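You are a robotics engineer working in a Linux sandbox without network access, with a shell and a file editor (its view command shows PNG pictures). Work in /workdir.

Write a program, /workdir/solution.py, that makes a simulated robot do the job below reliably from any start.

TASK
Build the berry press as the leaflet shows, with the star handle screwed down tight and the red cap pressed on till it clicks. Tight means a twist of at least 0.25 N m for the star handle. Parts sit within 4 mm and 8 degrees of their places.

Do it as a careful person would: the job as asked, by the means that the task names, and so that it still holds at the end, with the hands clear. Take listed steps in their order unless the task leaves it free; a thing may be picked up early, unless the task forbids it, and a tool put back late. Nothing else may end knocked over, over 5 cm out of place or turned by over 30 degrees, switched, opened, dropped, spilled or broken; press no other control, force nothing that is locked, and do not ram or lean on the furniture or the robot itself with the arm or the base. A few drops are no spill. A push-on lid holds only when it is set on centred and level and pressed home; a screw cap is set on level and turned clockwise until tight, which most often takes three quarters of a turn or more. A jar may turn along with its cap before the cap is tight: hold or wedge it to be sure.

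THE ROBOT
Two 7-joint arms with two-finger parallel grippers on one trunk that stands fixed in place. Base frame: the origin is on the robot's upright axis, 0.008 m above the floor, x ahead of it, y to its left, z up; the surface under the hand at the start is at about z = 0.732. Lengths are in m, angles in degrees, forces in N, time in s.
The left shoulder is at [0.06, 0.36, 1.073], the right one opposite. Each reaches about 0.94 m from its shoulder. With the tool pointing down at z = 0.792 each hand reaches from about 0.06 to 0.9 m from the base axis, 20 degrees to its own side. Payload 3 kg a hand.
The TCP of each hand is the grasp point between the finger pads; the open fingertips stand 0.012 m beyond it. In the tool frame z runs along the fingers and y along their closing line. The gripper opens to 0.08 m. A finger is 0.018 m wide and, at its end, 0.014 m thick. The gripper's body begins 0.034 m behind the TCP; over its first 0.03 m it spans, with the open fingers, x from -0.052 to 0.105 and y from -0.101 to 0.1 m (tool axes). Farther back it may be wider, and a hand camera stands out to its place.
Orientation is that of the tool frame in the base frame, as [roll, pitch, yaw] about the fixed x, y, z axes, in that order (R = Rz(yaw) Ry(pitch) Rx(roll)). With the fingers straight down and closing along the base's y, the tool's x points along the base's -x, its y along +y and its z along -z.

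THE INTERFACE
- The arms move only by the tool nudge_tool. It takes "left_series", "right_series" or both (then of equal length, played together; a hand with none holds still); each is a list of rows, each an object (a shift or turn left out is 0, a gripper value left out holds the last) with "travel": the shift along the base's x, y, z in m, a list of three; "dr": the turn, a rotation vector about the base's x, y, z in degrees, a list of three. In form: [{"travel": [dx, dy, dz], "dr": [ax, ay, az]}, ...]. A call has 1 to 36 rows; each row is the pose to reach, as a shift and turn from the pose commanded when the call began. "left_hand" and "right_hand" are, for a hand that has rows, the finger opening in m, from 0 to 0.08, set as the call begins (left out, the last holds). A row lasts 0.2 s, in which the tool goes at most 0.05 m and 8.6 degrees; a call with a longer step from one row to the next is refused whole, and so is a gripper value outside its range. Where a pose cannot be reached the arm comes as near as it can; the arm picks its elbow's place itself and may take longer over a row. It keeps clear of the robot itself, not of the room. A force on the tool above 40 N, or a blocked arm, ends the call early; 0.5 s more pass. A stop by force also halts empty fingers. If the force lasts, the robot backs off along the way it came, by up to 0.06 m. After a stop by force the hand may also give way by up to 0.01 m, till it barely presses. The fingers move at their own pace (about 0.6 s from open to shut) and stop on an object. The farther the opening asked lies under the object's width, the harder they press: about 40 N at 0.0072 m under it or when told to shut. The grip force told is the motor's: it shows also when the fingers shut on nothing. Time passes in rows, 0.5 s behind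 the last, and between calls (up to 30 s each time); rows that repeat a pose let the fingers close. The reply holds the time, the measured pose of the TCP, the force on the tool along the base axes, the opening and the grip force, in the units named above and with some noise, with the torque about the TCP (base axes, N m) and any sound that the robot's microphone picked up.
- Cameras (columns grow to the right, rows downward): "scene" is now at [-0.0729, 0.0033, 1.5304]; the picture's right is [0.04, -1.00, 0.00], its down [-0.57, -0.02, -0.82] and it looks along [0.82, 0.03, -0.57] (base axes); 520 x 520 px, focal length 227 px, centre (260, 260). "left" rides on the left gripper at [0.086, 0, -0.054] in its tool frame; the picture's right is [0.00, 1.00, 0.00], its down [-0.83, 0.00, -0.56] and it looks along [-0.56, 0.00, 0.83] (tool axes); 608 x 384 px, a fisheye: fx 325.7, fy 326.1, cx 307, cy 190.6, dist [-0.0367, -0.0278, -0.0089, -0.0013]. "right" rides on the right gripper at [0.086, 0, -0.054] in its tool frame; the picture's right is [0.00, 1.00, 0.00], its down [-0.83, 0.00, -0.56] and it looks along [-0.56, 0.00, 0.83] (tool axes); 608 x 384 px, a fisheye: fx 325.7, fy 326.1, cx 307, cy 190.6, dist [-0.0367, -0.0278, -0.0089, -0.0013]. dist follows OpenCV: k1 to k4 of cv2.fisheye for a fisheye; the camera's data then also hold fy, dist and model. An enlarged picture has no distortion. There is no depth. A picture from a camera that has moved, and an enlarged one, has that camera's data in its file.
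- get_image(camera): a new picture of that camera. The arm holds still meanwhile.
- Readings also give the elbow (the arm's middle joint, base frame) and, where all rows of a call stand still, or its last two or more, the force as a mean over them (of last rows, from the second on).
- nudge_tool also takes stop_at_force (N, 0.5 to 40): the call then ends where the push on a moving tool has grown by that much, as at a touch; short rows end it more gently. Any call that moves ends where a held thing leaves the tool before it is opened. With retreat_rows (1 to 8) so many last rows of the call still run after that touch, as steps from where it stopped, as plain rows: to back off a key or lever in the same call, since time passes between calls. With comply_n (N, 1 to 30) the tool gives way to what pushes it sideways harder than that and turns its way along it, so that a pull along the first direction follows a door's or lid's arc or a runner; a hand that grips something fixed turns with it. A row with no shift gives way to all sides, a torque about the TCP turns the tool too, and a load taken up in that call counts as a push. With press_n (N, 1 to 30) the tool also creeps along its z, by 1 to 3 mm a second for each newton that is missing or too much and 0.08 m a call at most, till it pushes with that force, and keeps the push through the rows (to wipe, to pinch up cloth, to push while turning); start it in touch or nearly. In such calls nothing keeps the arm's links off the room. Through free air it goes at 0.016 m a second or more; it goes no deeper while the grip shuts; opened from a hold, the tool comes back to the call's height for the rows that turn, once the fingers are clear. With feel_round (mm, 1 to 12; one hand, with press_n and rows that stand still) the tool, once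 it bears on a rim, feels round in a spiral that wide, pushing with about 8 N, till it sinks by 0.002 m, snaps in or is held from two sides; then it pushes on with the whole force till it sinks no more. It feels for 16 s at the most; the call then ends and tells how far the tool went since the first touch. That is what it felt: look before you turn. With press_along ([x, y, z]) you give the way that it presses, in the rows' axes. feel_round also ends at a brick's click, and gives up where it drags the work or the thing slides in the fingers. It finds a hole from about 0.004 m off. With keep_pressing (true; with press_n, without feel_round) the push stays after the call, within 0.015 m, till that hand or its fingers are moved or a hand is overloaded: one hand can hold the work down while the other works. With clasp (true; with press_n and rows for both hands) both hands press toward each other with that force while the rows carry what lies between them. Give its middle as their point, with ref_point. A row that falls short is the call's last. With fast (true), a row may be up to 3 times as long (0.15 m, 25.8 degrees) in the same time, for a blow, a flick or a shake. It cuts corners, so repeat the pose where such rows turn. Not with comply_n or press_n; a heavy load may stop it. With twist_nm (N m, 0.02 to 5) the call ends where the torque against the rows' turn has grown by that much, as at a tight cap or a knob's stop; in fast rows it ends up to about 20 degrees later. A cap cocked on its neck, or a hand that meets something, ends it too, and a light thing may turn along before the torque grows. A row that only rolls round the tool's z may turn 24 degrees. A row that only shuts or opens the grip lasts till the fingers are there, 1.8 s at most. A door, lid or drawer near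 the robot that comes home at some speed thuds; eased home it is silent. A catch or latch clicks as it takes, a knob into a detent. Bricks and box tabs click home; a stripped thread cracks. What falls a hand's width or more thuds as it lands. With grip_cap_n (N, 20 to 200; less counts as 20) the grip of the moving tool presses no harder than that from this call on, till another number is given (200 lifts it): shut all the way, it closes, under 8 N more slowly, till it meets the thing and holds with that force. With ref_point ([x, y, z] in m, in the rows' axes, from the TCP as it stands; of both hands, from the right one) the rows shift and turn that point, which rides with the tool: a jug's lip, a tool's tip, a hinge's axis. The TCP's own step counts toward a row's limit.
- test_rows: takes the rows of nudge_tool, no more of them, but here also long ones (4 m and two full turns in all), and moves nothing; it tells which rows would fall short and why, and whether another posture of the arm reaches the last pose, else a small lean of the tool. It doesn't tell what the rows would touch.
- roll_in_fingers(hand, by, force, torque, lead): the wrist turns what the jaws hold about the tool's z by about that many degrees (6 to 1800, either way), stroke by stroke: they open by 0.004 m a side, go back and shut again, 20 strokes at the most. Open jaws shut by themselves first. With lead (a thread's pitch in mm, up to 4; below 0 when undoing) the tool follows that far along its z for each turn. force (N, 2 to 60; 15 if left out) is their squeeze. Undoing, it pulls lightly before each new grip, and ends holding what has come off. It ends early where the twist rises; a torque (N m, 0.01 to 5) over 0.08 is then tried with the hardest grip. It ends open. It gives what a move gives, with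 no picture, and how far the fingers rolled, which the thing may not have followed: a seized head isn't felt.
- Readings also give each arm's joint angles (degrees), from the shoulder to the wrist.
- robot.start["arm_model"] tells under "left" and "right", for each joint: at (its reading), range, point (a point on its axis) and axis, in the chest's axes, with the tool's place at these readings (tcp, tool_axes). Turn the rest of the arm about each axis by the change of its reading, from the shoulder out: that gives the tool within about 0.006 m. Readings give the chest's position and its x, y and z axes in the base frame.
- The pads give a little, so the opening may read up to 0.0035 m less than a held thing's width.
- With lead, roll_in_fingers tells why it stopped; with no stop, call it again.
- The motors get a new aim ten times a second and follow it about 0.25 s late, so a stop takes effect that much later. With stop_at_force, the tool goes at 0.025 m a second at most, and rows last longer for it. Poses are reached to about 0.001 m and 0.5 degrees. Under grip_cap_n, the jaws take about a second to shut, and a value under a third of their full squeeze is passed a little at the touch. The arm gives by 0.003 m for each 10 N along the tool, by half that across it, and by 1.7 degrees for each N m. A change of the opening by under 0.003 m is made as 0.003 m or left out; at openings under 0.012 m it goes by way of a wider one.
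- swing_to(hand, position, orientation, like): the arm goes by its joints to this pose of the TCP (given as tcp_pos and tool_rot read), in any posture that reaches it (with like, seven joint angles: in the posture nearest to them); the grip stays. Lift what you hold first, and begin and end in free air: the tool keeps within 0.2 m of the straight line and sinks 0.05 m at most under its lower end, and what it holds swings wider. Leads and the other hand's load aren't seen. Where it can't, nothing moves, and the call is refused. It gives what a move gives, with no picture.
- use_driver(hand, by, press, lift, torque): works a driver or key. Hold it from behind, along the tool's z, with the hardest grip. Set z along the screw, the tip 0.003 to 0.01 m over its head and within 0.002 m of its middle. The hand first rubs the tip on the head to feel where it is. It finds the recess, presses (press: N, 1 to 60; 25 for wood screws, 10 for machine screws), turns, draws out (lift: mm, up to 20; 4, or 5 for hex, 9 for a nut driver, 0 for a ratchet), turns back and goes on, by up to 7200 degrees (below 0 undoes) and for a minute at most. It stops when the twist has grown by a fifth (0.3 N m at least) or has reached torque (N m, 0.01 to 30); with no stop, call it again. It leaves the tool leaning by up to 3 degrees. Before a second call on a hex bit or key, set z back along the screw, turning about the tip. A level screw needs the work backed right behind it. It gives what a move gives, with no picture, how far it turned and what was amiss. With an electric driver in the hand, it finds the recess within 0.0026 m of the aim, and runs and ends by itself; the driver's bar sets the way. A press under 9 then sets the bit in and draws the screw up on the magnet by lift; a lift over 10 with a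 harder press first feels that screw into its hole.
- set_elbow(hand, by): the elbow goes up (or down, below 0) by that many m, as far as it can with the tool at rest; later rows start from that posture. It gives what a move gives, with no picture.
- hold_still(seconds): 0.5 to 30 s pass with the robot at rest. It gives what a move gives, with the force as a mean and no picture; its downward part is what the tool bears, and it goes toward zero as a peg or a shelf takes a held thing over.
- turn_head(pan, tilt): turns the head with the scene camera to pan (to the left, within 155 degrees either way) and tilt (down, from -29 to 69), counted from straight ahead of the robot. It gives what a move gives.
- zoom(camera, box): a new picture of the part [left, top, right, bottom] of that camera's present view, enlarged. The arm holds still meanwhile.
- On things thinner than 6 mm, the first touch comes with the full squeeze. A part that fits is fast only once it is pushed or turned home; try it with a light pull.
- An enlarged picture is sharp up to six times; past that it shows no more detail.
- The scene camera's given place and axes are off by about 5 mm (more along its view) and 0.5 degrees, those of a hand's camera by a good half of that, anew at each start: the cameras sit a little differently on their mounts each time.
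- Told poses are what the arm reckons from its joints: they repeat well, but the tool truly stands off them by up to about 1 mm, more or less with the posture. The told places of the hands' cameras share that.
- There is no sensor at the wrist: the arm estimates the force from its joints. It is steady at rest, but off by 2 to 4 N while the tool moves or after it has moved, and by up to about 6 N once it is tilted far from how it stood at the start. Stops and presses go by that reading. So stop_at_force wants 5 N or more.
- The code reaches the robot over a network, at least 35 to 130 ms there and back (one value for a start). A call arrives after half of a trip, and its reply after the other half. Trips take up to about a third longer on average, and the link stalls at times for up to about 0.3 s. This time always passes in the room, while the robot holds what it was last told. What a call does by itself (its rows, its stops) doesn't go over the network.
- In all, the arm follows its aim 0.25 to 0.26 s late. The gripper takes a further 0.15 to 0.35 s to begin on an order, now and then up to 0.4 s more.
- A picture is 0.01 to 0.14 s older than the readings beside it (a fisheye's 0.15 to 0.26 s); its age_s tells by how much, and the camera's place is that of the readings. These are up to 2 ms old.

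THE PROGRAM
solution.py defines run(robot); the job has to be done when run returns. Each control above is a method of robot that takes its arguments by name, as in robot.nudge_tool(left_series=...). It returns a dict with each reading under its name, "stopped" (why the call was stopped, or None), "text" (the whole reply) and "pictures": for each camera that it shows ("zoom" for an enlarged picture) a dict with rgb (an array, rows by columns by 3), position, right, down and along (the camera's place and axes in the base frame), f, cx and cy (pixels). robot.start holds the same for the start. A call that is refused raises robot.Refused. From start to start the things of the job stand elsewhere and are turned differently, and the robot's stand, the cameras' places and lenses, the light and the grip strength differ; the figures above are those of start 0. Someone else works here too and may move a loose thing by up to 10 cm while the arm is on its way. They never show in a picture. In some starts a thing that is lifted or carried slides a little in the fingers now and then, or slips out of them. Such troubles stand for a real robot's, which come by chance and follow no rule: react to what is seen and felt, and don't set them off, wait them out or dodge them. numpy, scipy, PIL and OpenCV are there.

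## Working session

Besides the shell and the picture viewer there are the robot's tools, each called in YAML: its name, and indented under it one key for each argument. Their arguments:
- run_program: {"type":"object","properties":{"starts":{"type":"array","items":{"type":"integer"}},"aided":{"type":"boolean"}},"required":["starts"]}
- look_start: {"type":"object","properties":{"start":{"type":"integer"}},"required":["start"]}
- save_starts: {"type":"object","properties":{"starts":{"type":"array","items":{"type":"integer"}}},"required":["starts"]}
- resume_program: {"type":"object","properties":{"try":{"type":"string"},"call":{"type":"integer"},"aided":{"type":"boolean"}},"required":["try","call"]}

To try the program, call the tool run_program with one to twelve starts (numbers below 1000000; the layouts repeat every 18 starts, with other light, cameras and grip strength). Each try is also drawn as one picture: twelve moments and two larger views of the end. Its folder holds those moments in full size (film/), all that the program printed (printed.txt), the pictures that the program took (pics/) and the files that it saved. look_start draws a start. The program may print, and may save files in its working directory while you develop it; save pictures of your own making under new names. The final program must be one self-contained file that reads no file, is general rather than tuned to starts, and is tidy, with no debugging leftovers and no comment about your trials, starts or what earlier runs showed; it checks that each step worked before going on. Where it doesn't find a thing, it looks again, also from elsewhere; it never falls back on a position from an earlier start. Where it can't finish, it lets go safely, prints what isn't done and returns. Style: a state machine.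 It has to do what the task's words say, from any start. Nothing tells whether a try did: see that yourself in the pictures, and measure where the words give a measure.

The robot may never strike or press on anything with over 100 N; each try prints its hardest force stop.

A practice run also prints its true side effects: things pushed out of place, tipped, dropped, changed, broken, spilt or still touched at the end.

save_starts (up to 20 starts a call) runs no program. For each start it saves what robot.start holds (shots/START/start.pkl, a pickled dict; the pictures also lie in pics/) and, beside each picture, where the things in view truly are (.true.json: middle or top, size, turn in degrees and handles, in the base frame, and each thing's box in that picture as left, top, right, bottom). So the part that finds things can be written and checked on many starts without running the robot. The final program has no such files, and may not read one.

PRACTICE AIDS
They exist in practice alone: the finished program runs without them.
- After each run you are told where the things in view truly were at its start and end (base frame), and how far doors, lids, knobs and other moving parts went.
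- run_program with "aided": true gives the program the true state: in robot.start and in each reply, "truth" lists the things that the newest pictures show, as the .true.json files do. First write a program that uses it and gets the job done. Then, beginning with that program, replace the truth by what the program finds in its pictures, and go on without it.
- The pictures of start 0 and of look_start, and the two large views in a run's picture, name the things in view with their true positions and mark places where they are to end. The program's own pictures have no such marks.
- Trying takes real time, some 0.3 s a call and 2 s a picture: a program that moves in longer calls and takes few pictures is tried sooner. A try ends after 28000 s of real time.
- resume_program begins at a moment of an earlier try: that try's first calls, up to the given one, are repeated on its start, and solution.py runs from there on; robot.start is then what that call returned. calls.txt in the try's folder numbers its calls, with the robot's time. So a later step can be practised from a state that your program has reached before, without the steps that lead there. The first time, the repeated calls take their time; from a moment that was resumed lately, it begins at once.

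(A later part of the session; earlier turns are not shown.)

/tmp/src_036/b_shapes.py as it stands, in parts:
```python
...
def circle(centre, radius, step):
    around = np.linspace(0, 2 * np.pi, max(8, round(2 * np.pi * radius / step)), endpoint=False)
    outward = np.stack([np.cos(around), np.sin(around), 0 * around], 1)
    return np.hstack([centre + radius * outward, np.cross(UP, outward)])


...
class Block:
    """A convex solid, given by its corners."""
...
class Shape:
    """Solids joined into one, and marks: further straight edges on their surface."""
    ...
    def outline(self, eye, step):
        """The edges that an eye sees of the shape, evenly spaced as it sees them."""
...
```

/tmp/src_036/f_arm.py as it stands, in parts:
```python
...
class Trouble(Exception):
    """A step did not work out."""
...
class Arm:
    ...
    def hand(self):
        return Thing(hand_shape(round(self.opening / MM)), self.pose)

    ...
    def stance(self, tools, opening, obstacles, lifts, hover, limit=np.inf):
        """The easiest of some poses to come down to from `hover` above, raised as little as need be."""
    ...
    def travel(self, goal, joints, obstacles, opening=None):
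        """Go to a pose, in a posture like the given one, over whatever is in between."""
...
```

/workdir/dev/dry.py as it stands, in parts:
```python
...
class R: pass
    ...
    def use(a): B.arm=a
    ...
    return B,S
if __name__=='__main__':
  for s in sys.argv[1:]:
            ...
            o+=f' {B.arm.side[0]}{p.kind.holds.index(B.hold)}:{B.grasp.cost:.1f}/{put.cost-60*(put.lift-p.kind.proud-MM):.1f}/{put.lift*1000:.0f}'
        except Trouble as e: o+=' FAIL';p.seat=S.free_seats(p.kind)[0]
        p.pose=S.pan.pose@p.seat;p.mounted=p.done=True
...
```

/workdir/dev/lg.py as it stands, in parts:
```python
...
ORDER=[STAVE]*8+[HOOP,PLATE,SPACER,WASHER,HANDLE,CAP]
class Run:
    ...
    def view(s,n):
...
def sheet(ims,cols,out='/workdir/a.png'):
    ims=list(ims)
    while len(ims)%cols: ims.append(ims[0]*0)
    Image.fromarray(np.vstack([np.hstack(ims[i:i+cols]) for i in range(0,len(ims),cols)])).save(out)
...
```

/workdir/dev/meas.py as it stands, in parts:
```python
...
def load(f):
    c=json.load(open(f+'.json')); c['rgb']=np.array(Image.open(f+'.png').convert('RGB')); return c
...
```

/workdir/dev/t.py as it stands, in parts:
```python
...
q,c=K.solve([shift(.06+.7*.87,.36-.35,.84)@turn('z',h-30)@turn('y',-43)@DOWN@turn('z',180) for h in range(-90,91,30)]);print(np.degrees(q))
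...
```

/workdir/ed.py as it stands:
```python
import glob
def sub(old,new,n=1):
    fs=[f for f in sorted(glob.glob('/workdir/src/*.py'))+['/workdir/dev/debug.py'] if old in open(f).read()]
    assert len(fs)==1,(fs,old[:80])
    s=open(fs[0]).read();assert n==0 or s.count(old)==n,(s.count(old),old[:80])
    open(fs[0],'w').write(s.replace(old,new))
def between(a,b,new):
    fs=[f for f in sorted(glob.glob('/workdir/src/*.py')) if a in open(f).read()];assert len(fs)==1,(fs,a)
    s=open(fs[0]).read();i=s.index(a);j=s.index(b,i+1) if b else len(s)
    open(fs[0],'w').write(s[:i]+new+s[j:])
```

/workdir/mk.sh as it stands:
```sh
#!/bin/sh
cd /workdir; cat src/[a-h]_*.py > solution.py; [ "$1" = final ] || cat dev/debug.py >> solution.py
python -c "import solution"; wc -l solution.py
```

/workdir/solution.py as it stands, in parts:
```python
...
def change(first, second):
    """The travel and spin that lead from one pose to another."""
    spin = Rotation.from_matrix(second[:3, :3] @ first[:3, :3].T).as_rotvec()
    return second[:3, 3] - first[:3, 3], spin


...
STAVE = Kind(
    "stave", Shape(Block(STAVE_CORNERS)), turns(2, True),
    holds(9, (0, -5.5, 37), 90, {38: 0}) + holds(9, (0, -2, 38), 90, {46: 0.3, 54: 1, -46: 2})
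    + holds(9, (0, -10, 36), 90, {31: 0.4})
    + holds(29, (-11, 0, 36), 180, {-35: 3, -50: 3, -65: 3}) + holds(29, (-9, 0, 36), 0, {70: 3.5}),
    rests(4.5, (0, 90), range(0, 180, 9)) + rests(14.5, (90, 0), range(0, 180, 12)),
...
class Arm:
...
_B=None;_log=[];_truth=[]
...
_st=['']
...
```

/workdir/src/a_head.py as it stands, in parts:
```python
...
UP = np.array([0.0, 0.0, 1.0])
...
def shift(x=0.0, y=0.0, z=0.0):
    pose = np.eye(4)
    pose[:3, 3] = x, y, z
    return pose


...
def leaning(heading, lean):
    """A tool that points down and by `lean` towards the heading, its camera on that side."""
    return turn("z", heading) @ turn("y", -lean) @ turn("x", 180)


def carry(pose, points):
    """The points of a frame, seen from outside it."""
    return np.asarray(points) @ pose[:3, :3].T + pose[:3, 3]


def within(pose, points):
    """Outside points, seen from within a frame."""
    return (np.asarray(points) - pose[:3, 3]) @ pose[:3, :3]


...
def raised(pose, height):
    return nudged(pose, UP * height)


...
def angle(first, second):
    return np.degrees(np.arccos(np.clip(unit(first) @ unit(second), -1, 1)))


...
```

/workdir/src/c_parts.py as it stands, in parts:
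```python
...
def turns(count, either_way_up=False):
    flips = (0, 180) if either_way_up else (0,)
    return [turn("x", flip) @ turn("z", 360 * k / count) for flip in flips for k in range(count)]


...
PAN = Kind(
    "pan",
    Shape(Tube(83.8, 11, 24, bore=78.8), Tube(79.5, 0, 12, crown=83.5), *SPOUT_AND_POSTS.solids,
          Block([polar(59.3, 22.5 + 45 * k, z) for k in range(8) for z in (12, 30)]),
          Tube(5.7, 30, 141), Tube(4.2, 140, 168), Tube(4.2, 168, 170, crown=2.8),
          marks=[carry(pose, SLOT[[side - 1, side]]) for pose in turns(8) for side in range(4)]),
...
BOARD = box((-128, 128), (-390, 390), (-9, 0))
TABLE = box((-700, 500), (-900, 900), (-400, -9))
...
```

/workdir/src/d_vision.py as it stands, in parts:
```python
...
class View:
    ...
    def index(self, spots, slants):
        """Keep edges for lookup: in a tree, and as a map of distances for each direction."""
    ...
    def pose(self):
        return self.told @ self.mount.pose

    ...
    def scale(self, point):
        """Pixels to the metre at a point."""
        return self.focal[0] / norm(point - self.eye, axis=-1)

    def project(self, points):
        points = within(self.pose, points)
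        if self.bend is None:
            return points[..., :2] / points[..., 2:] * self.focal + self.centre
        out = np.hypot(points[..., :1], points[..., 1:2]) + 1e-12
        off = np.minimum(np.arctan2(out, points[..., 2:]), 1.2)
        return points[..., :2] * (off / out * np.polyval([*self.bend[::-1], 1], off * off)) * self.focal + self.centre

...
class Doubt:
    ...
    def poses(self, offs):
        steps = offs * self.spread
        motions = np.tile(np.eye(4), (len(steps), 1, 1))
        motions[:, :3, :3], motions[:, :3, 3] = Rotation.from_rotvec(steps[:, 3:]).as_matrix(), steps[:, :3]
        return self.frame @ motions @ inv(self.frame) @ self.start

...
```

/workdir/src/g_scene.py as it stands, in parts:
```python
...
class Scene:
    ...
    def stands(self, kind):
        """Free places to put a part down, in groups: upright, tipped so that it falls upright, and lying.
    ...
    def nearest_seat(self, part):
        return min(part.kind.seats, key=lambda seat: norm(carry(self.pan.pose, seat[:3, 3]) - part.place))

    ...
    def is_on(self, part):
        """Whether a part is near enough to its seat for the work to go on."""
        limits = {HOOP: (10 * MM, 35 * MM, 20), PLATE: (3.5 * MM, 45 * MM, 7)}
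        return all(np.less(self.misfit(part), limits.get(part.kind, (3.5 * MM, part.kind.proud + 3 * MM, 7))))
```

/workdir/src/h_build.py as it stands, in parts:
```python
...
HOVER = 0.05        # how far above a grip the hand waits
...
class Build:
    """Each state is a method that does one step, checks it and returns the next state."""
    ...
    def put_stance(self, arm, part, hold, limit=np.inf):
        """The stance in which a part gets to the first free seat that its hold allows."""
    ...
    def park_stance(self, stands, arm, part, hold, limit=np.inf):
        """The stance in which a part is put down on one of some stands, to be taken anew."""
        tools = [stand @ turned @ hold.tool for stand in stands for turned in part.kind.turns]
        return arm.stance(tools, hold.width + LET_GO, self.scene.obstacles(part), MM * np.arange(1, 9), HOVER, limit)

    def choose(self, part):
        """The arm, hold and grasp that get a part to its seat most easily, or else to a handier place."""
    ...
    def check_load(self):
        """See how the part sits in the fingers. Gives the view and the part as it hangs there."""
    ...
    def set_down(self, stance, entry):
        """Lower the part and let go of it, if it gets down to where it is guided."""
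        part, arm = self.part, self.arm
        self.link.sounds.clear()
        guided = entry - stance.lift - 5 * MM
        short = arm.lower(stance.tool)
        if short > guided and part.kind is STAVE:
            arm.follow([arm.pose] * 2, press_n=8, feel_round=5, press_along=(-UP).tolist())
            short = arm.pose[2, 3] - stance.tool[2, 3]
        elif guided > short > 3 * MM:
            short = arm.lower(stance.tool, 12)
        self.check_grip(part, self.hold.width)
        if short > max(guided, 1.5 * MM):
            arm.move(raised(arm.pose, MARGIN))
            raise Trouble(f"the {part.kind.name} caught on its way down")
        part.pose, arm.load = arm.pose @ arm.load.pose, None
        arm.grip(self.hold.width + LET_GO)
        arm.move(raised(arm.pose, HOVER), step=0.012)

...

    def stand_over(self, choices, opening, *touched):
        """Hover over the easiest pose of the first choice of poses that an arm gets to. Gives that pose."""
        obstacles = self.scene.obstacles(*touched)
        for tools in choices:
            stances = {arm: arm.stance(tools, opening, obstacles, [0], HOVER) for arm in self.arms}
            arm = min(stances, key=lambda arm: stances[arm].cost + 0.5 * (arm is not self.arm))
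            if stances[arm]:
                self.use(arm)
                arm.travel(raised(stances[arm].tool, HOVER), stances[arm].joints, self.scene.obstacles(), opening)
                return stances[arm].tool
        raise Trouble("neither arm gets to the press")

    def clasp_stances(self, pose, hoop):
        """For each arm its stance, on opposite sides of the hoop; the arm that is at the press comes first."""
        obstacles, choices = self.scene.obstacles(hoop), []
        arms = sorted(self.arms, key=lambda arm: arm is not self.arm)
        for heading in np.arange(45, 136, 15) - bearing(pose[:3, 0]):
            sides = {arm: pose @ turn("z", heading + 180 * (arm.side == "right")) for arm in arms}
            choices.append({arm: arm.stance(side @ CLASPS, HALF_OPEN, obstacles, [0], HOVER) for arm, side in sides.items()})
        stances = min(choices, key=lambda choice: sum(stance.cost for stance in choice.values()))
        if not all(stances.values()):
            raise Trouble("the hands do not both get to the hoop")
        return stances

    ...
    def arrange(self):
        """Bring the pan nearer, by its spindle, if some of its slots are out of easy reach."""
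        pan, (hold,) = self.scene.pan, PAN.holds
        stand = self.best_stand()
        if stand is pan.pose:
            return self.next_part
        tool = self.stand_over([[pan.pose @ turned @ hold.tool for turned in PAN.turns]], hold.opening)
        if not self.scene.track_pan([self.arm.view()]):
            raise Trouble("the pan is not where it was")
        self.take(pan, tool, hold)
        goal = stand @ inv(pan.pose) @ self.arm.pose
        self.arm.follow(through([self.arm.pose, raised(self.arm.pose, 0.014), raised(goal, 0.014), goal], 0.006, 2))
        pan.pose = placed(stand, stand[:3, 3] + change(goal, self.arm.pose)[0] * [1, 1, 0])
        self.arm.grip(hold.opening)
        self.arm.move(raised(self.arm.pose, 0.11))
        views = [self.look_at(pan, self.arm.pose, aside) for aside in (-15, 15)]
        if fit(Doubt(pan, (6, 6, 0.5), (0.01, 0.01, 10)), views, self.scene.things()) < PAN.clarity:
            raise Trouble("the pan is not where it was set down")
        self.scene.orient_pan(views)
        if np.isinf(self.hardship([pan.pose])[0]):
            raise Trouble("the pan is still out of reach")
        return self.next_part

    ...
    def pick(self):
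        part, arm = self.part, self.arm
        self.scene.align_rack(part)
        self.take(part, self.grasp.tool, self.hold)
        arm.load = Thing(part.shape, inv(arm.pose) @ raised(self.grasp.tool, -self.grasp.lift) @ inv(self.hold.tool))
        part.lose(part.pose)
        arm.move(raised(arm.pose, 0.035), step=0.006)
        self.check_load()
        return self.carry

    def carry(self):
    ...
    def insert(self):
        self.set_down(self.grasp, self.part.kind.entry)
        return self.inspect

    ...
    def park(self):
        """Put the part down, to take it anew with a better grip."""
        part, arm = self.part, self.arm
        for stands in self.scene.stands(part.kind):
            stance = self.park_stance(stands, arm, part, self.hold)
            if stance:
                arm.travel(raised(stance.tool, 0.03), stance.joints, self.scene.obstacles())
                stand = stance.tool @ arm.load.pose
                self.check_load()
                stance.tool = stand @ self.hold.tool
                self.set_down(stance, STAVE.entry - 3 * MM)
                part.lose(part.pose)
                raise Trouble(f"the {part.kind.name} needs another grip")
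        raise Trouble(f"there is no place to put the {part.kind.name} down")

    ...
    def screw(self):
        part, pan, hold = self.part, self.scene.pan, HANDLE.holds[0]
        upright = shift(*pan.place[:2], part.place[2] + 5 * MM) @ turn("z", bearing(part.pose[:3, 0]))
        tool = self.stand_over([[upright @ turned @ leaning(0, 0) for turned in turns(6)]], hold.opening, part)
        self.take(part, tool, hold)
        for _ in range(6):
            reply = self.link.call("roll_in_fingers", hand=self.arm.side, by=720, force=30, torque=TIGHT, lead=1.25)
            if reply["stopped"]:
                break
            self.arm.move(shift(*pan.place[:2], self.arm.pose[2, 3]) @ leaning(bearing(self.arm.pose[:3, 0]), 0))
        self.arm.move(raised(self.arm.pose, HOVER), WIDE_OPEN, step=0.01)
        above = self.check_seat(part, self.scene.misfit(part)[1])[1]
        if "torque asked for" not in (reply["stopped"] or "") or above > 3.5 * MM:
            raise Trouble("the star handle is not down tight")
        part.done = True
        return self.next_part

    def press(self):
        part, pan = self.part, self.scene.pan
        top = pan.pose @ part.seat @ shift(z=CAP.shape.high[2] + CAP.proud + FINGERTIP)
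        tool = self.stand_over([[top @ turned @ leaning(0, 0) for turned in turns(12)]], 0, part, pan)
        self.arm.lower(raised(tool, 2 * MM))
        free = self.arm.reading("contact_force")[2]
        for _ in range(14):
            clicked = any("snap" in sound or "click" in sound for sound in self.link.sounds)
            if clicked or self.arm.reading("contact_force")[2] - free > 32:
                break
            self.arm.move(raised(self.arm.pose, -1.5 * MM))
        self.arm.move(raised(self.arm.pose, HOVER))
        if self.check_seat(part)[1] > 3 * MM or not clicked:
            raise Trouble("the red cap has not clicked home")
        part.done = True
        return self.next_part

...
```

```bash
cd /workdir; export OMP_NUM_THREADS=1 OPENBLAS_NUM_THREADS=1; python - <<'E'
from ed import *
sub('''                stand = stance.tool @ arm.load.pose
                self.check_load()
                stance.tool = stand @ self.hold.tool
''','')
sub('''        self.check_load()
        return self.carry
''','''        return self.carry
''')
sub('''        part, arm = self.part, self.arm
        for looks in range(5):''','''        part, arm = self.part, self.arm
        self.check_load()
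        for looks in range(5):''')
between('''    def stand_over(self''','''    def clasp_stances''','''    def stand_over(self, tools, opening, *touched):
        """Hover over the easiest of some poses. Gives that pose."""
        obstacles = self.scene.obstacles(*touched)
        stances = {arm: arm.stance(tools, opening, obstacles, [0], HOVER) for arm in self.arms}
        arm = min(stances, key=lambda arm: stances[arm].cost + 0.5 * (arm is not self.arm))
        if not stances[arm]:
            raise Trouble("neither arm gets to the press")
        self.use(arm)
        arm.travel(raised(stances[arm].tool, HOVER), stances[arm].joints, self.scene.obstacles(), opening)
        return stances[arm].tool

''')
sub('[[pan.pose @ turned @ hold.tool for turned in PAN.turns]]','[pan.pose @ turned @ hold.tool for turned in PAN.turns]')
sub('[[upright @ turned @ leaning(0, 0) for turned in turns(6)]]','[upright @ turned @ leaning(0, 0) for turned in turns(6)]')
sub('[[top @ turned @ leaning(0, 0) for turned in turns(12)]]','[top @ turned @ leaning(0, 0) for turned in turns(12)]')
E
sed -i 's/S.free_seats(p.kind)/S.free_seats(p)/' dev/dry.py; ./mk.sh; cat > dev/ch.py <<'E'
import sys;sys.path.insert(0,'dev')
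from lg import *
class Rb: pass
def state(R,n):
    r=Rb();r.start=pickle.load(open('/workdir/shots/0/start.pkl','rb'));B=Build(r);S=B.scene;l=R.log[n]
    S.pan.pose=l['pan'];S.bench.pose=S.rack.pose=l['bench'];S.bench.shape=Shape(BOARD,TABLE,Block(l['leaflet']))
    for p,q in zip(S.parts,l['parts']):
        p.pose=q;p.last_seen=shift()
        if q is not None and S.is_on(p): p.mounted=p.done=True;p.seat=S.nearest_seat(p)
    return B,S
def tell(B,p):
    t=time.time();c=B.choose(p)
    if not c: return f'NONE {time.time()-t:.0f}s'
    arm,h,g=c;goal=[bool(B.put_stance(arm,p,h))]+[bool(B.park_stance(s,arm,p,h)) for s in B.scene.stands(p.kind)]
    return f"{arm.side[0]} cost {h.cost:.2f}+{g.cost:.2f} w{h.width*1000:.0f} lean {angle(h.tool[:3,2],-UP):.0f} toollean {angle(g.tool[:3,2],-UP):.0f} lift {g.lift*1000:.0f} goal {goal.index(True)} {time.time()-t:.0f}s"
if __name__=='__main__':
    for r in sys.argv[1:]:
        R=Run(r);F=[f for f in R.fits if f['state']=='find' and len(f['views'])==2]
        for n in F[0]['n'],F[-1]['n']:
            f=max((f for f in F if f['n']==n),key=lambda f:f['q']);B,S=state(R,n);p=S.parts[R.log[n]['part']];p.pose=f['pose'];print(r,n,tell(B,p))
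E
python dev/ch.py 036_start184 036_start190 2>&1 | cut -c1-200 | tail
```

```text
1734 solution.py
036_start184 216 l cost 6.65+0.87 w29 lean 90 toollean 1 lift 0 goal 2 3s
036_start184 369 l cost 6.65+0.84 w29 lean 90 toollean 3 lift 1 goal 2 3s
036_start190 212 NONE 4s
036_start190 362 l cost 7.23+1.35 w30 lean 70 toollean 23 lift 3 goal 1 4s
```

```bash
cd /workdir; cat > dev/drops.py <<'E'


# ---- fault injection for practice
_follow=Arm.follow;_dropped=set();_rng=[None]
def _dfollow(s,poses,opening=None,**o):
    if _rng[0] is None: _rng[0]=np.random.default_rng(int(abs(s.link.robot.start['left_tcp_pos'][0])*1e4))
    p=_B.part
    if s.load and _st[0]=='carry' and norm(change(s.pose,poses[-1])[0])>.06 and p not in _dropped:
        _dropped.add(p)
        if _rng[0].random()<(_PS if p.kind is STAVE else _PO):
            k=int(_rng[0].uniform(0,.85)*(len(poses)-3))
            if k: _follow(s,poses[:k])
            _follow(s,poses[k:k+4],s.opening+.008);print('DROP',p.kind.name,k,len(poses),s.pose[:3,3]*1000)
            _follow(s,[s.pose]*5,0)
            return {'stopped':'injected'}
    return _follow(s,poses,opening,**o)
Arm.follow=_dfollow
E
./mk.sh; cat dev/drops.py >> solution.py; echo '_PS,_PO=1,1' >> solution.py; python -c "import solution"
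```

```text
1734 solution.py
```

run_program:
  starts: [186,187,188,189]
  aided: true

```text
start 186: the program ran to its end; ended at 1192 s after 534 calls; force stops 0; side effects: none; picture: runs/037_start186/film.png
truly, at the start (base frame, m): berry press pan middle [0.647, -0.011, 0.827], turned -95.0 degrees; oak stave middle [0.716, 0.129, 0.787], turned -95.0 degrees; oak stave middle [0.72, 0.181, 0.787], turned -95.0 degrees; oak stave middle [0.724, 0.232, 0.787], turned -95.0 degrees; oak stave middle [0.728, 0.284, 0.787], turned -95.0 degrees; oak stave middle [0.616, 0.137, 0.787], turned -95.0 degrees; oak stave middle [0.62, 0.189, 0.787], turned -95.0 degrees; oak stave middle [0.624, 0.241, 0.787], turned -95.0 degrees; oak stave middle [0.629, 0.292, 0.787], turned -95.0 degrees; basket hoop middle [0.694, -0.196, 0.751], turned -95.0 degrees; pressing plate middle [0.704, -0.42, 0.761], turned 174.0 degrees; spacer block middle [0.488, -0.274, 0.761], turned -145.0 degrees; thrust washer middle [0.598, -0.252, 0.747], turned 15.0 degrees; star handle middle [0.577, -0.147, 0.754], turned -72.0 degrees; spindle cap middle [0.765, 0.333, 0.752], turned -8.0 degrees; berry press leaflet middle [0.878, -0.317, 0.866], turned -94.0 degrees
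truly, at the end (base frame, m): berry press pan middle [0.647, -0.011, 0.827], turned -95.0 degrees; oak stave middle [0.617, 0.157, 0.761], turned -28.0 degrees; oak stave middle [0.73, 0.181, 0.789], turned -95.0 degrees; oak stave middle [0.663, 0.034, 0.799], turned -94.0 degrees; oak stave middle [0.907, 0.076, 0.738], turned -163.0 degrees; oak stave middle [0.649, 0.011, 0.787], turned -124.0 degrees; oak stave middle [0.655, -0.058, 0.799], turned 85.0 degrees; oak stave middle [0.694, 0.213, 0.754], turned -103.0 degrees; oak stave middle [0.624, -0.042, 0.799], turned 40.0 degrees; basket hoop middle [0.694, -0.196, 0.751], turned -95.0 degrees; pressing plate middle [0.704, -0.42, 0.761], turned 174.0 degrees; spacer block middle [0.488, -0.274, 0.761], turned -145.0 degrees; thrust washer middle [0.598, -0.252, 0.747], turned 15.0 degrees; star handle middle [0.577, -0.147, 0.754], turned -72.0 degrees; spindle cap middle [0.765, 0.333, 0.752], turned -8.0 degrees

start 187: the program ran to its end; ended at 1297 s after 675 calls; force stops 4, the hardest at 69 N; side effects: none; picture: runs/037_start187/film.png
truly, at the start (base frame, m): berry press pan middle [0.703, -0.126, 0.83], turned -96.0 degrees; oak stave middle [0.775, 0.013, 0.79], turned -96.0 degrees; oak stave middle [0.78, 0.064, 0.79], turned -96.0 degrees; oak stave middle [0.786, 0.116, 0.79], turned -96.0 degrees; oak stave middle [0.791, 0.168, 0.79], turned -96.0 degrees; oak stave middle [0.675, 0.023, 0.79], turned -96.0 degrees; oak stave middle [0.681, 0.075, 0.79], turned -96.0 degrees; oak stave middle [0.686, 0.127, 0.79], turned -96.0 degrees; oak stave middle [0.692, 0.178, 0.79], turned -96.0 degrees; basket hoop middle [0.752, -0.345, 0.754], turned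 -40.0 degrees; pressing plate middle [0.74, -0.493, 0.766], turned -138.0 degrees; spacer block middle [0.619, -0.309, 0.767], turned -61.0 degrees; thrust washer middle [0.563, -0.373, 0.75], turned 103.0 degrees; star handle middle [0.571, -0.487, 0.757], turned 106.0 degrees; spindle cap middle [0.622, 0.256, 0.755], turned -2.0 degrees; press parts board middle [0.71, -0.126, 0.747], turned -96.0 degrees
truly, at the end (base frame, m): berry press pan middle [0.62, -0.145, 0.83], turned -97.0 degrees; oak stave middle [0.638, -0.102, 0.802], turned -97.0 degrees; oak stave middle [0.626, -0.194, 0.802], turned -97.0 degrees; oak stave middle [0.778, 0.07, 0.79], turned -96.0 degrees; oak stave middle [0.695, 0.156, 0.771], turned -96.0 degrees; oak stave middle [0.662, -0.184, 0.802], turned 128.0 degrees; oak stave middle [0.678, -0.152, 0.802], turned 173.0 degrees; oak stave middle [0.595, -0.176, 0.802], turned -142.0 degrees; oak stave middle [0.69, 0.178, 0.758], turned 84.0 degrees; basket hoop middle [0.748, -0.384, 0.754], turned -40.0 degrees; pressing plate middle [0.736, -0.532, 0.766], turned -138.0 degrees; spacer block middle [0.615, -0.348, 0.767], turned -61.0 degrees; thrust washer middle [0.559, -0.413, 0.75], turned 104.0 degrees; star handle middle [0.568, -0.529, 0.757], turned 106.0 degrees; spindle cap middle [0.616, 0.216, 0.755], turned -2.0 degrees

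start 188: the program ran to its end; ended at 1268 s after 586 calls; force stops 0; side effects: none; picture: runs/037_start188/film.png
truly, at the start (base frame, m): berry press pan middle [0.696, -0.06, 0.844], turned -94.0 degrees; oak stave middle [0.763, 0.08, 0.804], turned -94.0 degrees; oak stave middle [0.767, 0.132, 0.804], turned -94.0 degrees; oak stave middle [0.771, 0.184, 0.804], turned -94.0 degrees; oak stave middle [0.775, 0.236, 0.804], turned -94.0 degrees; oak stave middle [0.664, 0.087, 0.804], turned -94.0 degrees; oak stave middle [0.668, 0.139, 0.804], turned -94.0 degrees; oak stave middle [0.671, 0.191, 0.804], turned -94.0 degrees; oak stave middle [0.675, 0.243, 0.804], turned -94.0 degrees; basket hoop middle [0.745, -0.244, 0.768], turned -94.0 degrees; pressing plate middle [0.719, -0.466, 0.778], turned 178.0 degrees; spacer block middle [0.587, -0.236, 0.781], turned -123.0 degrees; thrust washer middle [0.738, -0.364, 0.764], turned 55.0 degrees; star handle middle [0.628, -0.424, 0.771], turned 23.0 degrees; spindle cap middle [0.666, 0.326, 0.769], turned -112.0 degrees; press parts board middle [0.703, -0.061, 0.761], turned -94.0 degrees
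truly, at the end (base frame, m): berry press pan middle [0.661, -0.043, 0.844], turned -93.0 degrees; oak stave middle [0.681, 0.055, 0.763], turned -2.0 degrees; oak stave middle [0.732, 0.136, 0.784], turned -89.0 degrees; oak stave middle [0.856, 0.085, 0.761], turned 176.0 degrees; oak stave middle [0.76, -0.113, 0.763], turned 178.0 degrees; oak stave middle [0.671, -0.089, 0.816], turned -93.0 degrees; oak stave middle [0.626, -0.042, 0.816], turned -3.0 degrees; oak stave middle [0.675, 0.003, 0.816], turned -93.0 degrees; oak stave middle [0.569, 0.004, 0.771], turned -75.0 degrees; basket hoop middle [0.744, -0.244, 0.768], turned -94.0 degrees; pressing plate middle [0.719, -0.466, 0.778], turned 179.0 degrees; spacer block middle [0.586, -0.235, 0.781], turned -123.0 degrees; thrust washer middle [0.737, -0.364, 0.764], turned 55.0 degrees; star handle middle [0.628, -0.424, 0.771], turned 23.0 degrees; spindle cap middle [0.666, 0.326, 0.769], turned -112.0 degrees

start 189: the program ran to its end; ended at 1057 s after 528 calls; force stops 8, the hardest at 52 N; side effects: none; picture: runs/037_start189/film.png
truly, at the start (base frame, m): berry press pan middle [0.697, 0.035, 0.824], turned 96.0 degrees; oak stave middle [0.791, 0.152, 0.784], turned -93.0 degrees; oak stave middle [0.794, 0.204, 0.784], turned -93.0 degrees; oak stave middle [0.797, 0.256, 0.784], turned -93.0 degrees; oak stave middle [0.8, 0.308, 0.784], turned -93.0 degrees; oak stave middle [0.692, 0.158, 0.784], turned -93.0 degrees; oak stave middle [0.694, 0.21, 0.784], turned -93.0 degrees; oak stave middle [0.697, 0.262, 0.784], turned -93.0 degrees; oak stave middle [0.7, 0.314, 0.784], turned -93.0 degrees; basket hoop middle [0.778, -0.172, 0.748], turned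 -93.0 degrees; pressing plate middle [0.769, -0.361, 0.76], turned -119.0 degrees; spacer block middle [0.636, -0.153, 0.761], turned 57.0 degrees; thrust washer middle [0.575, -0.313, 0.74], turned 130.0 degrees; star handle middle [0.677, -0.27, 0.751], turned 68.0 degrees; spindle cap middle [0.642, 0.324, 0.749], turned 61.0 degrees; press parts board middle [0.733, 0.01, 0.742], turned -93.0 degrees
truly, at the end (base frame, m): berry press pan middle [0.697, 0.035, 0.824], turned 96.0 degrees; oak stave middle [0.657, -0.002, 0.796], turned -129.0 degrees; oak stave middle [0.721, 0.005, 0.796], turned -39.0 degrees; oak stave middle [0.76, -0.036, 0.76], turned -50.0 degrees; oak stave middle [0.846, 0.3, 0.744], turned 177.0 degrees; oak stave middle [0.691, -0.012, 0.796], turned 96.0 degrees; oak stave middle [0.703, 0.315, 0.798], turned 89.0 degrees; oak stave middle [0.681, 0.079, 0.796], turned 95.0 degrees; oak stave middle [0.688, 0.323, 0.787], turned 87.0 degrees; basket hoop middle [0.778, -0.172, 0.748], turned -93.0 degrees; pressing plate middle [0.769, -0.361, 0.76], turned -119.0 degrees; spacer block middle [0.636, -0.153, 0.761], turned 57.0 degrees; thrust washer middle [0.574, -0.313, 0.74], turned 130.0 degrees; star handle middle [0.677, -0.27, 0.751], turned 68.0 degrees; spindle cap middle [0.642, 0.324, 0.749], turned 61.0 degrees
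```

```bash
cd /workdir; cat > q.sh <<'E'
#!/bin/sh
# short log
grep -E '^[a-z_]+: |Not done|Traceback|DROP|PICK|PARK|misfit|force on the tool [^c]|Error' runs/$1/printed.txt | grep -v 'injected' | sed -E 's/\[[-0-9 ]*\] w [0-9.]* cpu [0-9]*//; s/^[0-9.]* //; s/; the commanded.*//; s/ +misfit (\[[^]]*\]).*/  OK \1/; s/stopped in row [0-9]* .[a-z]* hand.: //' | cut -c1-${2:-130} | uniq -c | sed 's/^ *1 //;s/^ *//'
E
chmod +x q.sh; for s in 186 187; do echo == $s; ./q.sh 037_start$s; done
```

```text
== 186
# 57 PICK stave l  cost 0.28 lift 0 hold 4
DROP stave 2 35 [ 640.   259.9 1011.4]
# 92 PICK stave l  cost 0.65 lift 0 hold 8
OK [0.5 1.  0.3]
# 117 PICK stave l  cost 0.26 lift 0 hold 4
DROP stave 10 35 [ 638.7  113.2 1013.6]
# 152 PICK stave l  cost 0.25 lift 0 hold 4
OK [0.4 1.  0.2]
# 178 PICK stave l  cost 0.31 lift 0 hold 4
DROP stave 16 29 [ 672.5  -26.1 1012.8]
# 215 PICK stave r  cost 0.51 lift 0 hold 4
DROP stave 6 21 [655.3  63.2 962.9]
# 250 PICK stave l  cost 0.66 lift 0 hold 4
DROP stave 6 16 [695.6 -20.9 958.1]
approach: the stave is not where it should be
# 311 PICK stave l  cost 1.55 lift 0 hold 8
OK [0.8 1.  0.5]
# 338 PICK stave l  cost 0.74 lift 0 hold 4
DROP stave 7 17 [696.  -18.2 957.3]
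9 approach: there is no way to take the stave
Not done: stave, stave, stave, stave, stave, hoop, pressing plate, spacer, washer, star handle, red cap
== 187
# 77 PICK stave l  cost 0.56 lift 0 hold 4
DROP stave 3 16 [ 644.7  -37.5 1015.2]
approach: the stave is not where it should be
# 141 PICK stave r  cost 0.31 lift 0 hold 4
DROP stave 10 31 [ 690.6 -102.4  923.3]
# 178 PICK stave r  cost 0.61 lift 0 hold 7
OK [0.5 0.1 0.5]
# 203 PICK stave r  cost 0.40 lift 0 hold 4
DROP stave 4 16 [ 678.6 -105.5  998.6]
# 242 PICK stave l  cost 1.70 lift 0 hold 7
OK [0.5 0.1 0.1]
# 268 PICK stave l  cost 0.60 lift 0 hold 4
DROP stave 9 18 [ 620.4 -151.   978.5]
# 308 PICK stave l  cost 0.56 lift 2 hold 8
OK [ 0.6 -0.1  0.1]
# 332 PICK stave l  cost 0.58 lift 0 hold 0
DROP stave 1 18 [ 760.    83.2 1015.3]
# 369 PICK stave l  cost 0.40 lift 0 hold 0
OK [0.4 0.6 0.2]
# 393 PICK stave l  cost 0.45 lift 0 hold 4
DROP stave 25 46 [714.4 -14.9 965.6]
# 432 PICK stave r  cost 0.59 lift 0 hold 0
OK [0.5 0.5 0.5]
# 456 PICK stave r  cost 0.69 lift 0 hold 0
DROP stave 1 21 [669.2 137.3 967.6]
934.5 # 489 nudge_tool ['stops so far: 1, the hardest at 58 N', 'the force on the tool passed its limit at 58 N (the readings a
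approach: the left hand did not arrive: the force on the tool passed its limit at 58 N (the readings are from after the stop)
approach: the left hand did not arrive: it fell short
981.7 # 523 nudge_tool ['stops so far: 2, the hardest at 59 N', 'the force on the tool passed its limit at 59 N (the readings a
approach: the left hand did not arrive: the force on the tool passed its limit at 59 N (the readings are from after the stop)
1004.3 # 540 nudge_tool ['stops so far: 3, the hardest at 69 N', 'the force on the tool passed its limit at 69 N (the readings 
approach: the left hand did not arrive: the force on the tool passed its limit at 69 N (the readings are from after the stop)
1027.4 # 557 nudge_tool ['stops so far: 4, the hardest at 69 N', 'the force on the tool passed its limit at 66 N (the readings 
approach: the left hand did not arrive: the force on the tool passed its limit at 66 N (the readings are from after the stop)
approach: the stave is not where it should be
# 606 PICK stave l  cost 1.36 lift 0 hold 6
# 611 PARK stave l  
park: the stave needs another grip
# 646 PICK stave r  cost 1.08 lift 0 hold 120
pick: the hand met something on its way to the stave
# 669 PICK stave r  cost 1.10 lift 0 hold 120
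pick: the hand met something on its way to the stave
Not done: stave, stave, stave, hoop, pressing plate, spacer, washer, star handle, red cap
```

```bash
cd /workdir; for s in 188 189; do echo == $s; ./q.sh 037_start$s; done
```

```text
== 188
# 77 PICK stave l  cost 0.66 lift 0 hold 4
DROP stave 0 15 [ 652.7   89.1 1030.4]
# 113 PICK stave l  cost 0.64 lift 0 hold 4
OK [0.6 0.4 0.5]
# 138 PICK stave l  cost 0.66 lift 0 hold 4
DROP stave 1 15 [698.7  81.4 979.6]
# 175 PICK stave l  cost 0.37 lift 0 hold 4
DROP stave 3 15 [720.1 -17.6 978.9]
# 214 PICK stave r  cost 1.21 lift 0 hold 0
DROP stave 1 16 [ 739.9   99.1 1029.7]
# 251 PICK stave l  cost 0.63 lift 0 hold 4
OK [0.2 0.7 0.4]
# 275 PICK stave l  cost 0.52 lift 0 hold 4
DROP stave 12 19 [719.  -36.2 903.4]
# 314 PICK stave l  cost 0.89 lift 0 hold 7
OK [0.3 0.4 0.3]
# 338 PICK stave l  cost 0.38 lift 0 hold 4
DROP stave 5 16 [728.8 -28.3 971.6]
# 376 PICK stave r  cost 1.71 lift 0 hold 0
DROP stave 10 18 [635.2 -71.1 954.6]
# 416 PICK stave l  cost 0.38 lift 0 hold 4
DROP stave 10 17 [696.8 -85.  912.6]
7 approach: there is no way to take the stave
Not done: stave, stave, stave, stave, stave, hoop, pressing plate, spacer, washer, star handle, red cap
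== 189
# 58 PICK stave l  cost 0.64 lift 0 hold 4
DROP stave 5 15 [ 680.2  -12.1 1009.6]
# 94 PICK stave r  cost 1.00 lift 0 hold 8
OK [0.3 0.5 0.1]
# 121 PICK stave l  cost 0.39 lift 0 hold 4
DROP stave 0 15 [ 781.1  152.5 1010.7]
# 155 PICK stave l  cost 0.40 lift 0 hold 4
OK [0.1 1.1 0.2]
# 179 PICK stave l  cost 0.50 lift 0 hold 4
DROP stave 0 16 [774.  175.4 962.3]
# 213 PICK stave l  cost 0.69 lift 0 hold 4
DROP stave 3 17 [754.7 163.6 960.7]
# 248 PICK stave l  cost 0.69 lift 0 hold 4
DROP stave 9 16 [714.2  -4.3 893.5]
# 283 PICK stave l  cost 0.82 lift 0 hold 0
OK [0.7 0.6 0.5]
# 307 PICK stave l  cost 0.75 lift 0 hold 4
DROP stave 11 49 [685.7 185.5 982.4]
# 342 PICK stave l  cost 0.72 lift 0 hold 4
DROP stave 6 22 [669.4 139.7 961.3]
# 380 PICK stave l  cost 0.84 lift 3 hold 7
OK [0.5 0.1 0.2]
# 405 PICK stave l  cost 0.63 lift 0 hold 4
DROP stave 12 22 [644.4  54.7 961.4]
# 441 PICK stave l  cost 0.68 lift 0 hold 7
# 446 PARK stave l  
park: the stave needs another grip
# 478 PICK stave l  cost 0.78 lift 3 hold 32
pick: the hand met something on its way to the stave
# 499 PICK stave l  cost 0.69 lift 2 hold 32
# 504 PARK stave l  
1034.9 # 506 nudge_tool ['stops so far: 1, the hardest at 50 N', 'the force on the tool passed its limit at 50 N (the readings 
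park: the left hand did not arrive: the force on the tool passed its limit at 50 N (the readings are from after the stop)
# 507 PARK stave l  
1036.9 # 509 nudge_tool ['stops so far: 2, the hardest at 52 N', 'the force on the tool passed its limit at 52 N (the readings 
park: the left hand did not arrive: the force on the tool passed its limit at 52 N (the readings are from after the stop)
# 510 PARK stave l  
1038.9 # 512 nudge_tool ['stops so far: 3, the hardest at 52 N', 'the force on the tool passed its limit at 47 N (the readings 
park: the left hand did not arrive: the force on the tool passed its limit at 47 N (the readings are from after the stop)
# 512 PARK stave l  
1040.5 # 514 nudge_tool ['stops so far: 4, the hardest at 52 N', 'the force on the tool passed its limit at 47 N (the readings 
park: the left hand did not arrive: the force on the tool passed its limit at 47 N (the readings are from after the stop)
# 515 PARK stave l  
1042.4 # 517 nudge_tool ['stops so far: 5, the hardest at 52 N', 'the force on the tool passed its limit at 50 N (the readings 
park: the left hand did not arrive: the force on the tool passed its limit at 50 N (the readings are from after the stop)
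# 518 PARK stave l  
1044.3 # 520 nudge_tool ['stops so far: 6, the hardest at 52 N', 'the force on the tool passed its limit at 50 N (the readings 
park: the left hand did not arrive: the force on the tool passed its limit at 50 N (the readings are from after the stop)
# 520 PARK stave l  
1045.9 # 522 nudge_tool ['stops so far: 7, the hardest at 52 N', 'the force on the tool passed its limit at 48 N (the readings 
park: the left hand did not arrive: the force on the tool passed its limit at 48 N (the readings are from after the stop)
# 522 PARK stave l  
1047.5 # 524 nudge_tool ['stops so far: 8, the hardest at 52 N', 'the force on the tool passed its limit at 47 N (the readings 
the left hand did not arrive: the force on the tool passed its limit at 47 N (the readings are from after the stop)
Not done: stave, stave, stave, stave, hoop, pressing plate, spacer, washer, star handle, red cap
```

```bash
cd /workdir; export OMP_NUM_THREADS=1 OPENBLAS_NUM_THREADS=1; cat > dev/dr.py <<'E'
import sys,re;sys.path.insert(0,'dev')
from lg import *
TN={'stave':'stave','hoop':'hoop','pressing plate':'plate','spacer':'block','washer':'washer','star handle':'handle','red cap':'cap'}
def drops(r):
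    R=Run(r);txt=open(R.d+'/printed.txt').read()
    for m in re.finditer(r'(?:DROP|left the tool).*?# (\d+) FIND',txt,re.S):
        n0=int(m[1]);ns=[]
        for n in sorted(R.log):
            if n>n0:
                if R.log[n]['state']!='find': break
                ns.append(n)
        hv=[n for n in ns if R.log[n]['cam']!='scene'][:2];l=R.log[hv[0]];kind=ORDER[l['part']]
        known=[p[:3,3] for p in l['parts'] if p is not None]
        T=[x for n in ns for x in R.log[n]['truth'] or [] if x['name'].endswith(TN[kind.name])]
        t=max(T,key=lambda x:min(norm(k-x['centre']) for k in known)) if T else None
        nxt=min([n for n in R.log if n>ns[-1]]+[10**6]);found=R.log[nxt]['parts'][l['part']] if nxt in R.log else None
        yield R,n0,hv,kind,t,found,nxt
if __name__=='__main__':
  ims=[]
  for r in sys.argv[1:]:
    for R,n0,hv,kind,t,found,nxt in drops(r):
        if t is None: print(r,n0,'no truth');continue
        V=[R.view(n) for n in hv];v=min(V,key=lambda v:norm(v.project(np.array(t['centre']))-v.centre));c=v.project(np.array(t['centre']))
        k=250/(0.17*v.scale(np.array(t['centre'])));M=np.array([[-k,0,125+k*c[0]],[0,-k,125+k*c[1]]]);im=cv2.warpAffine(v.rgb,M,(250,250),flags=cv2.INTER_CUBIC)
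        if found is not None:
            for u in v.project(carry(found,kind.shape.outline(within(found,v.eye),.004)[:,:3])): cv2.circle(im,tuple((M[:,2]-u*k).round().astype(int).tolist()),1,(0,255,255),-1)
        e='none' if found is None else round(norm(found[:3,3]-t['centre'])*1000)
        cv2.putText(im,f"{r[-3:]}#{n0} t{t['tilt']} e{e}",(3,16),0,.55,(255,255,0),2);ims.append(im)
  sheet(ims,6)
E
python dev/dr.py 037_start186 037_start187 037_start188 037_start189 2>&1 | cut -c1-200 | tail
```

```text
(no output)
```

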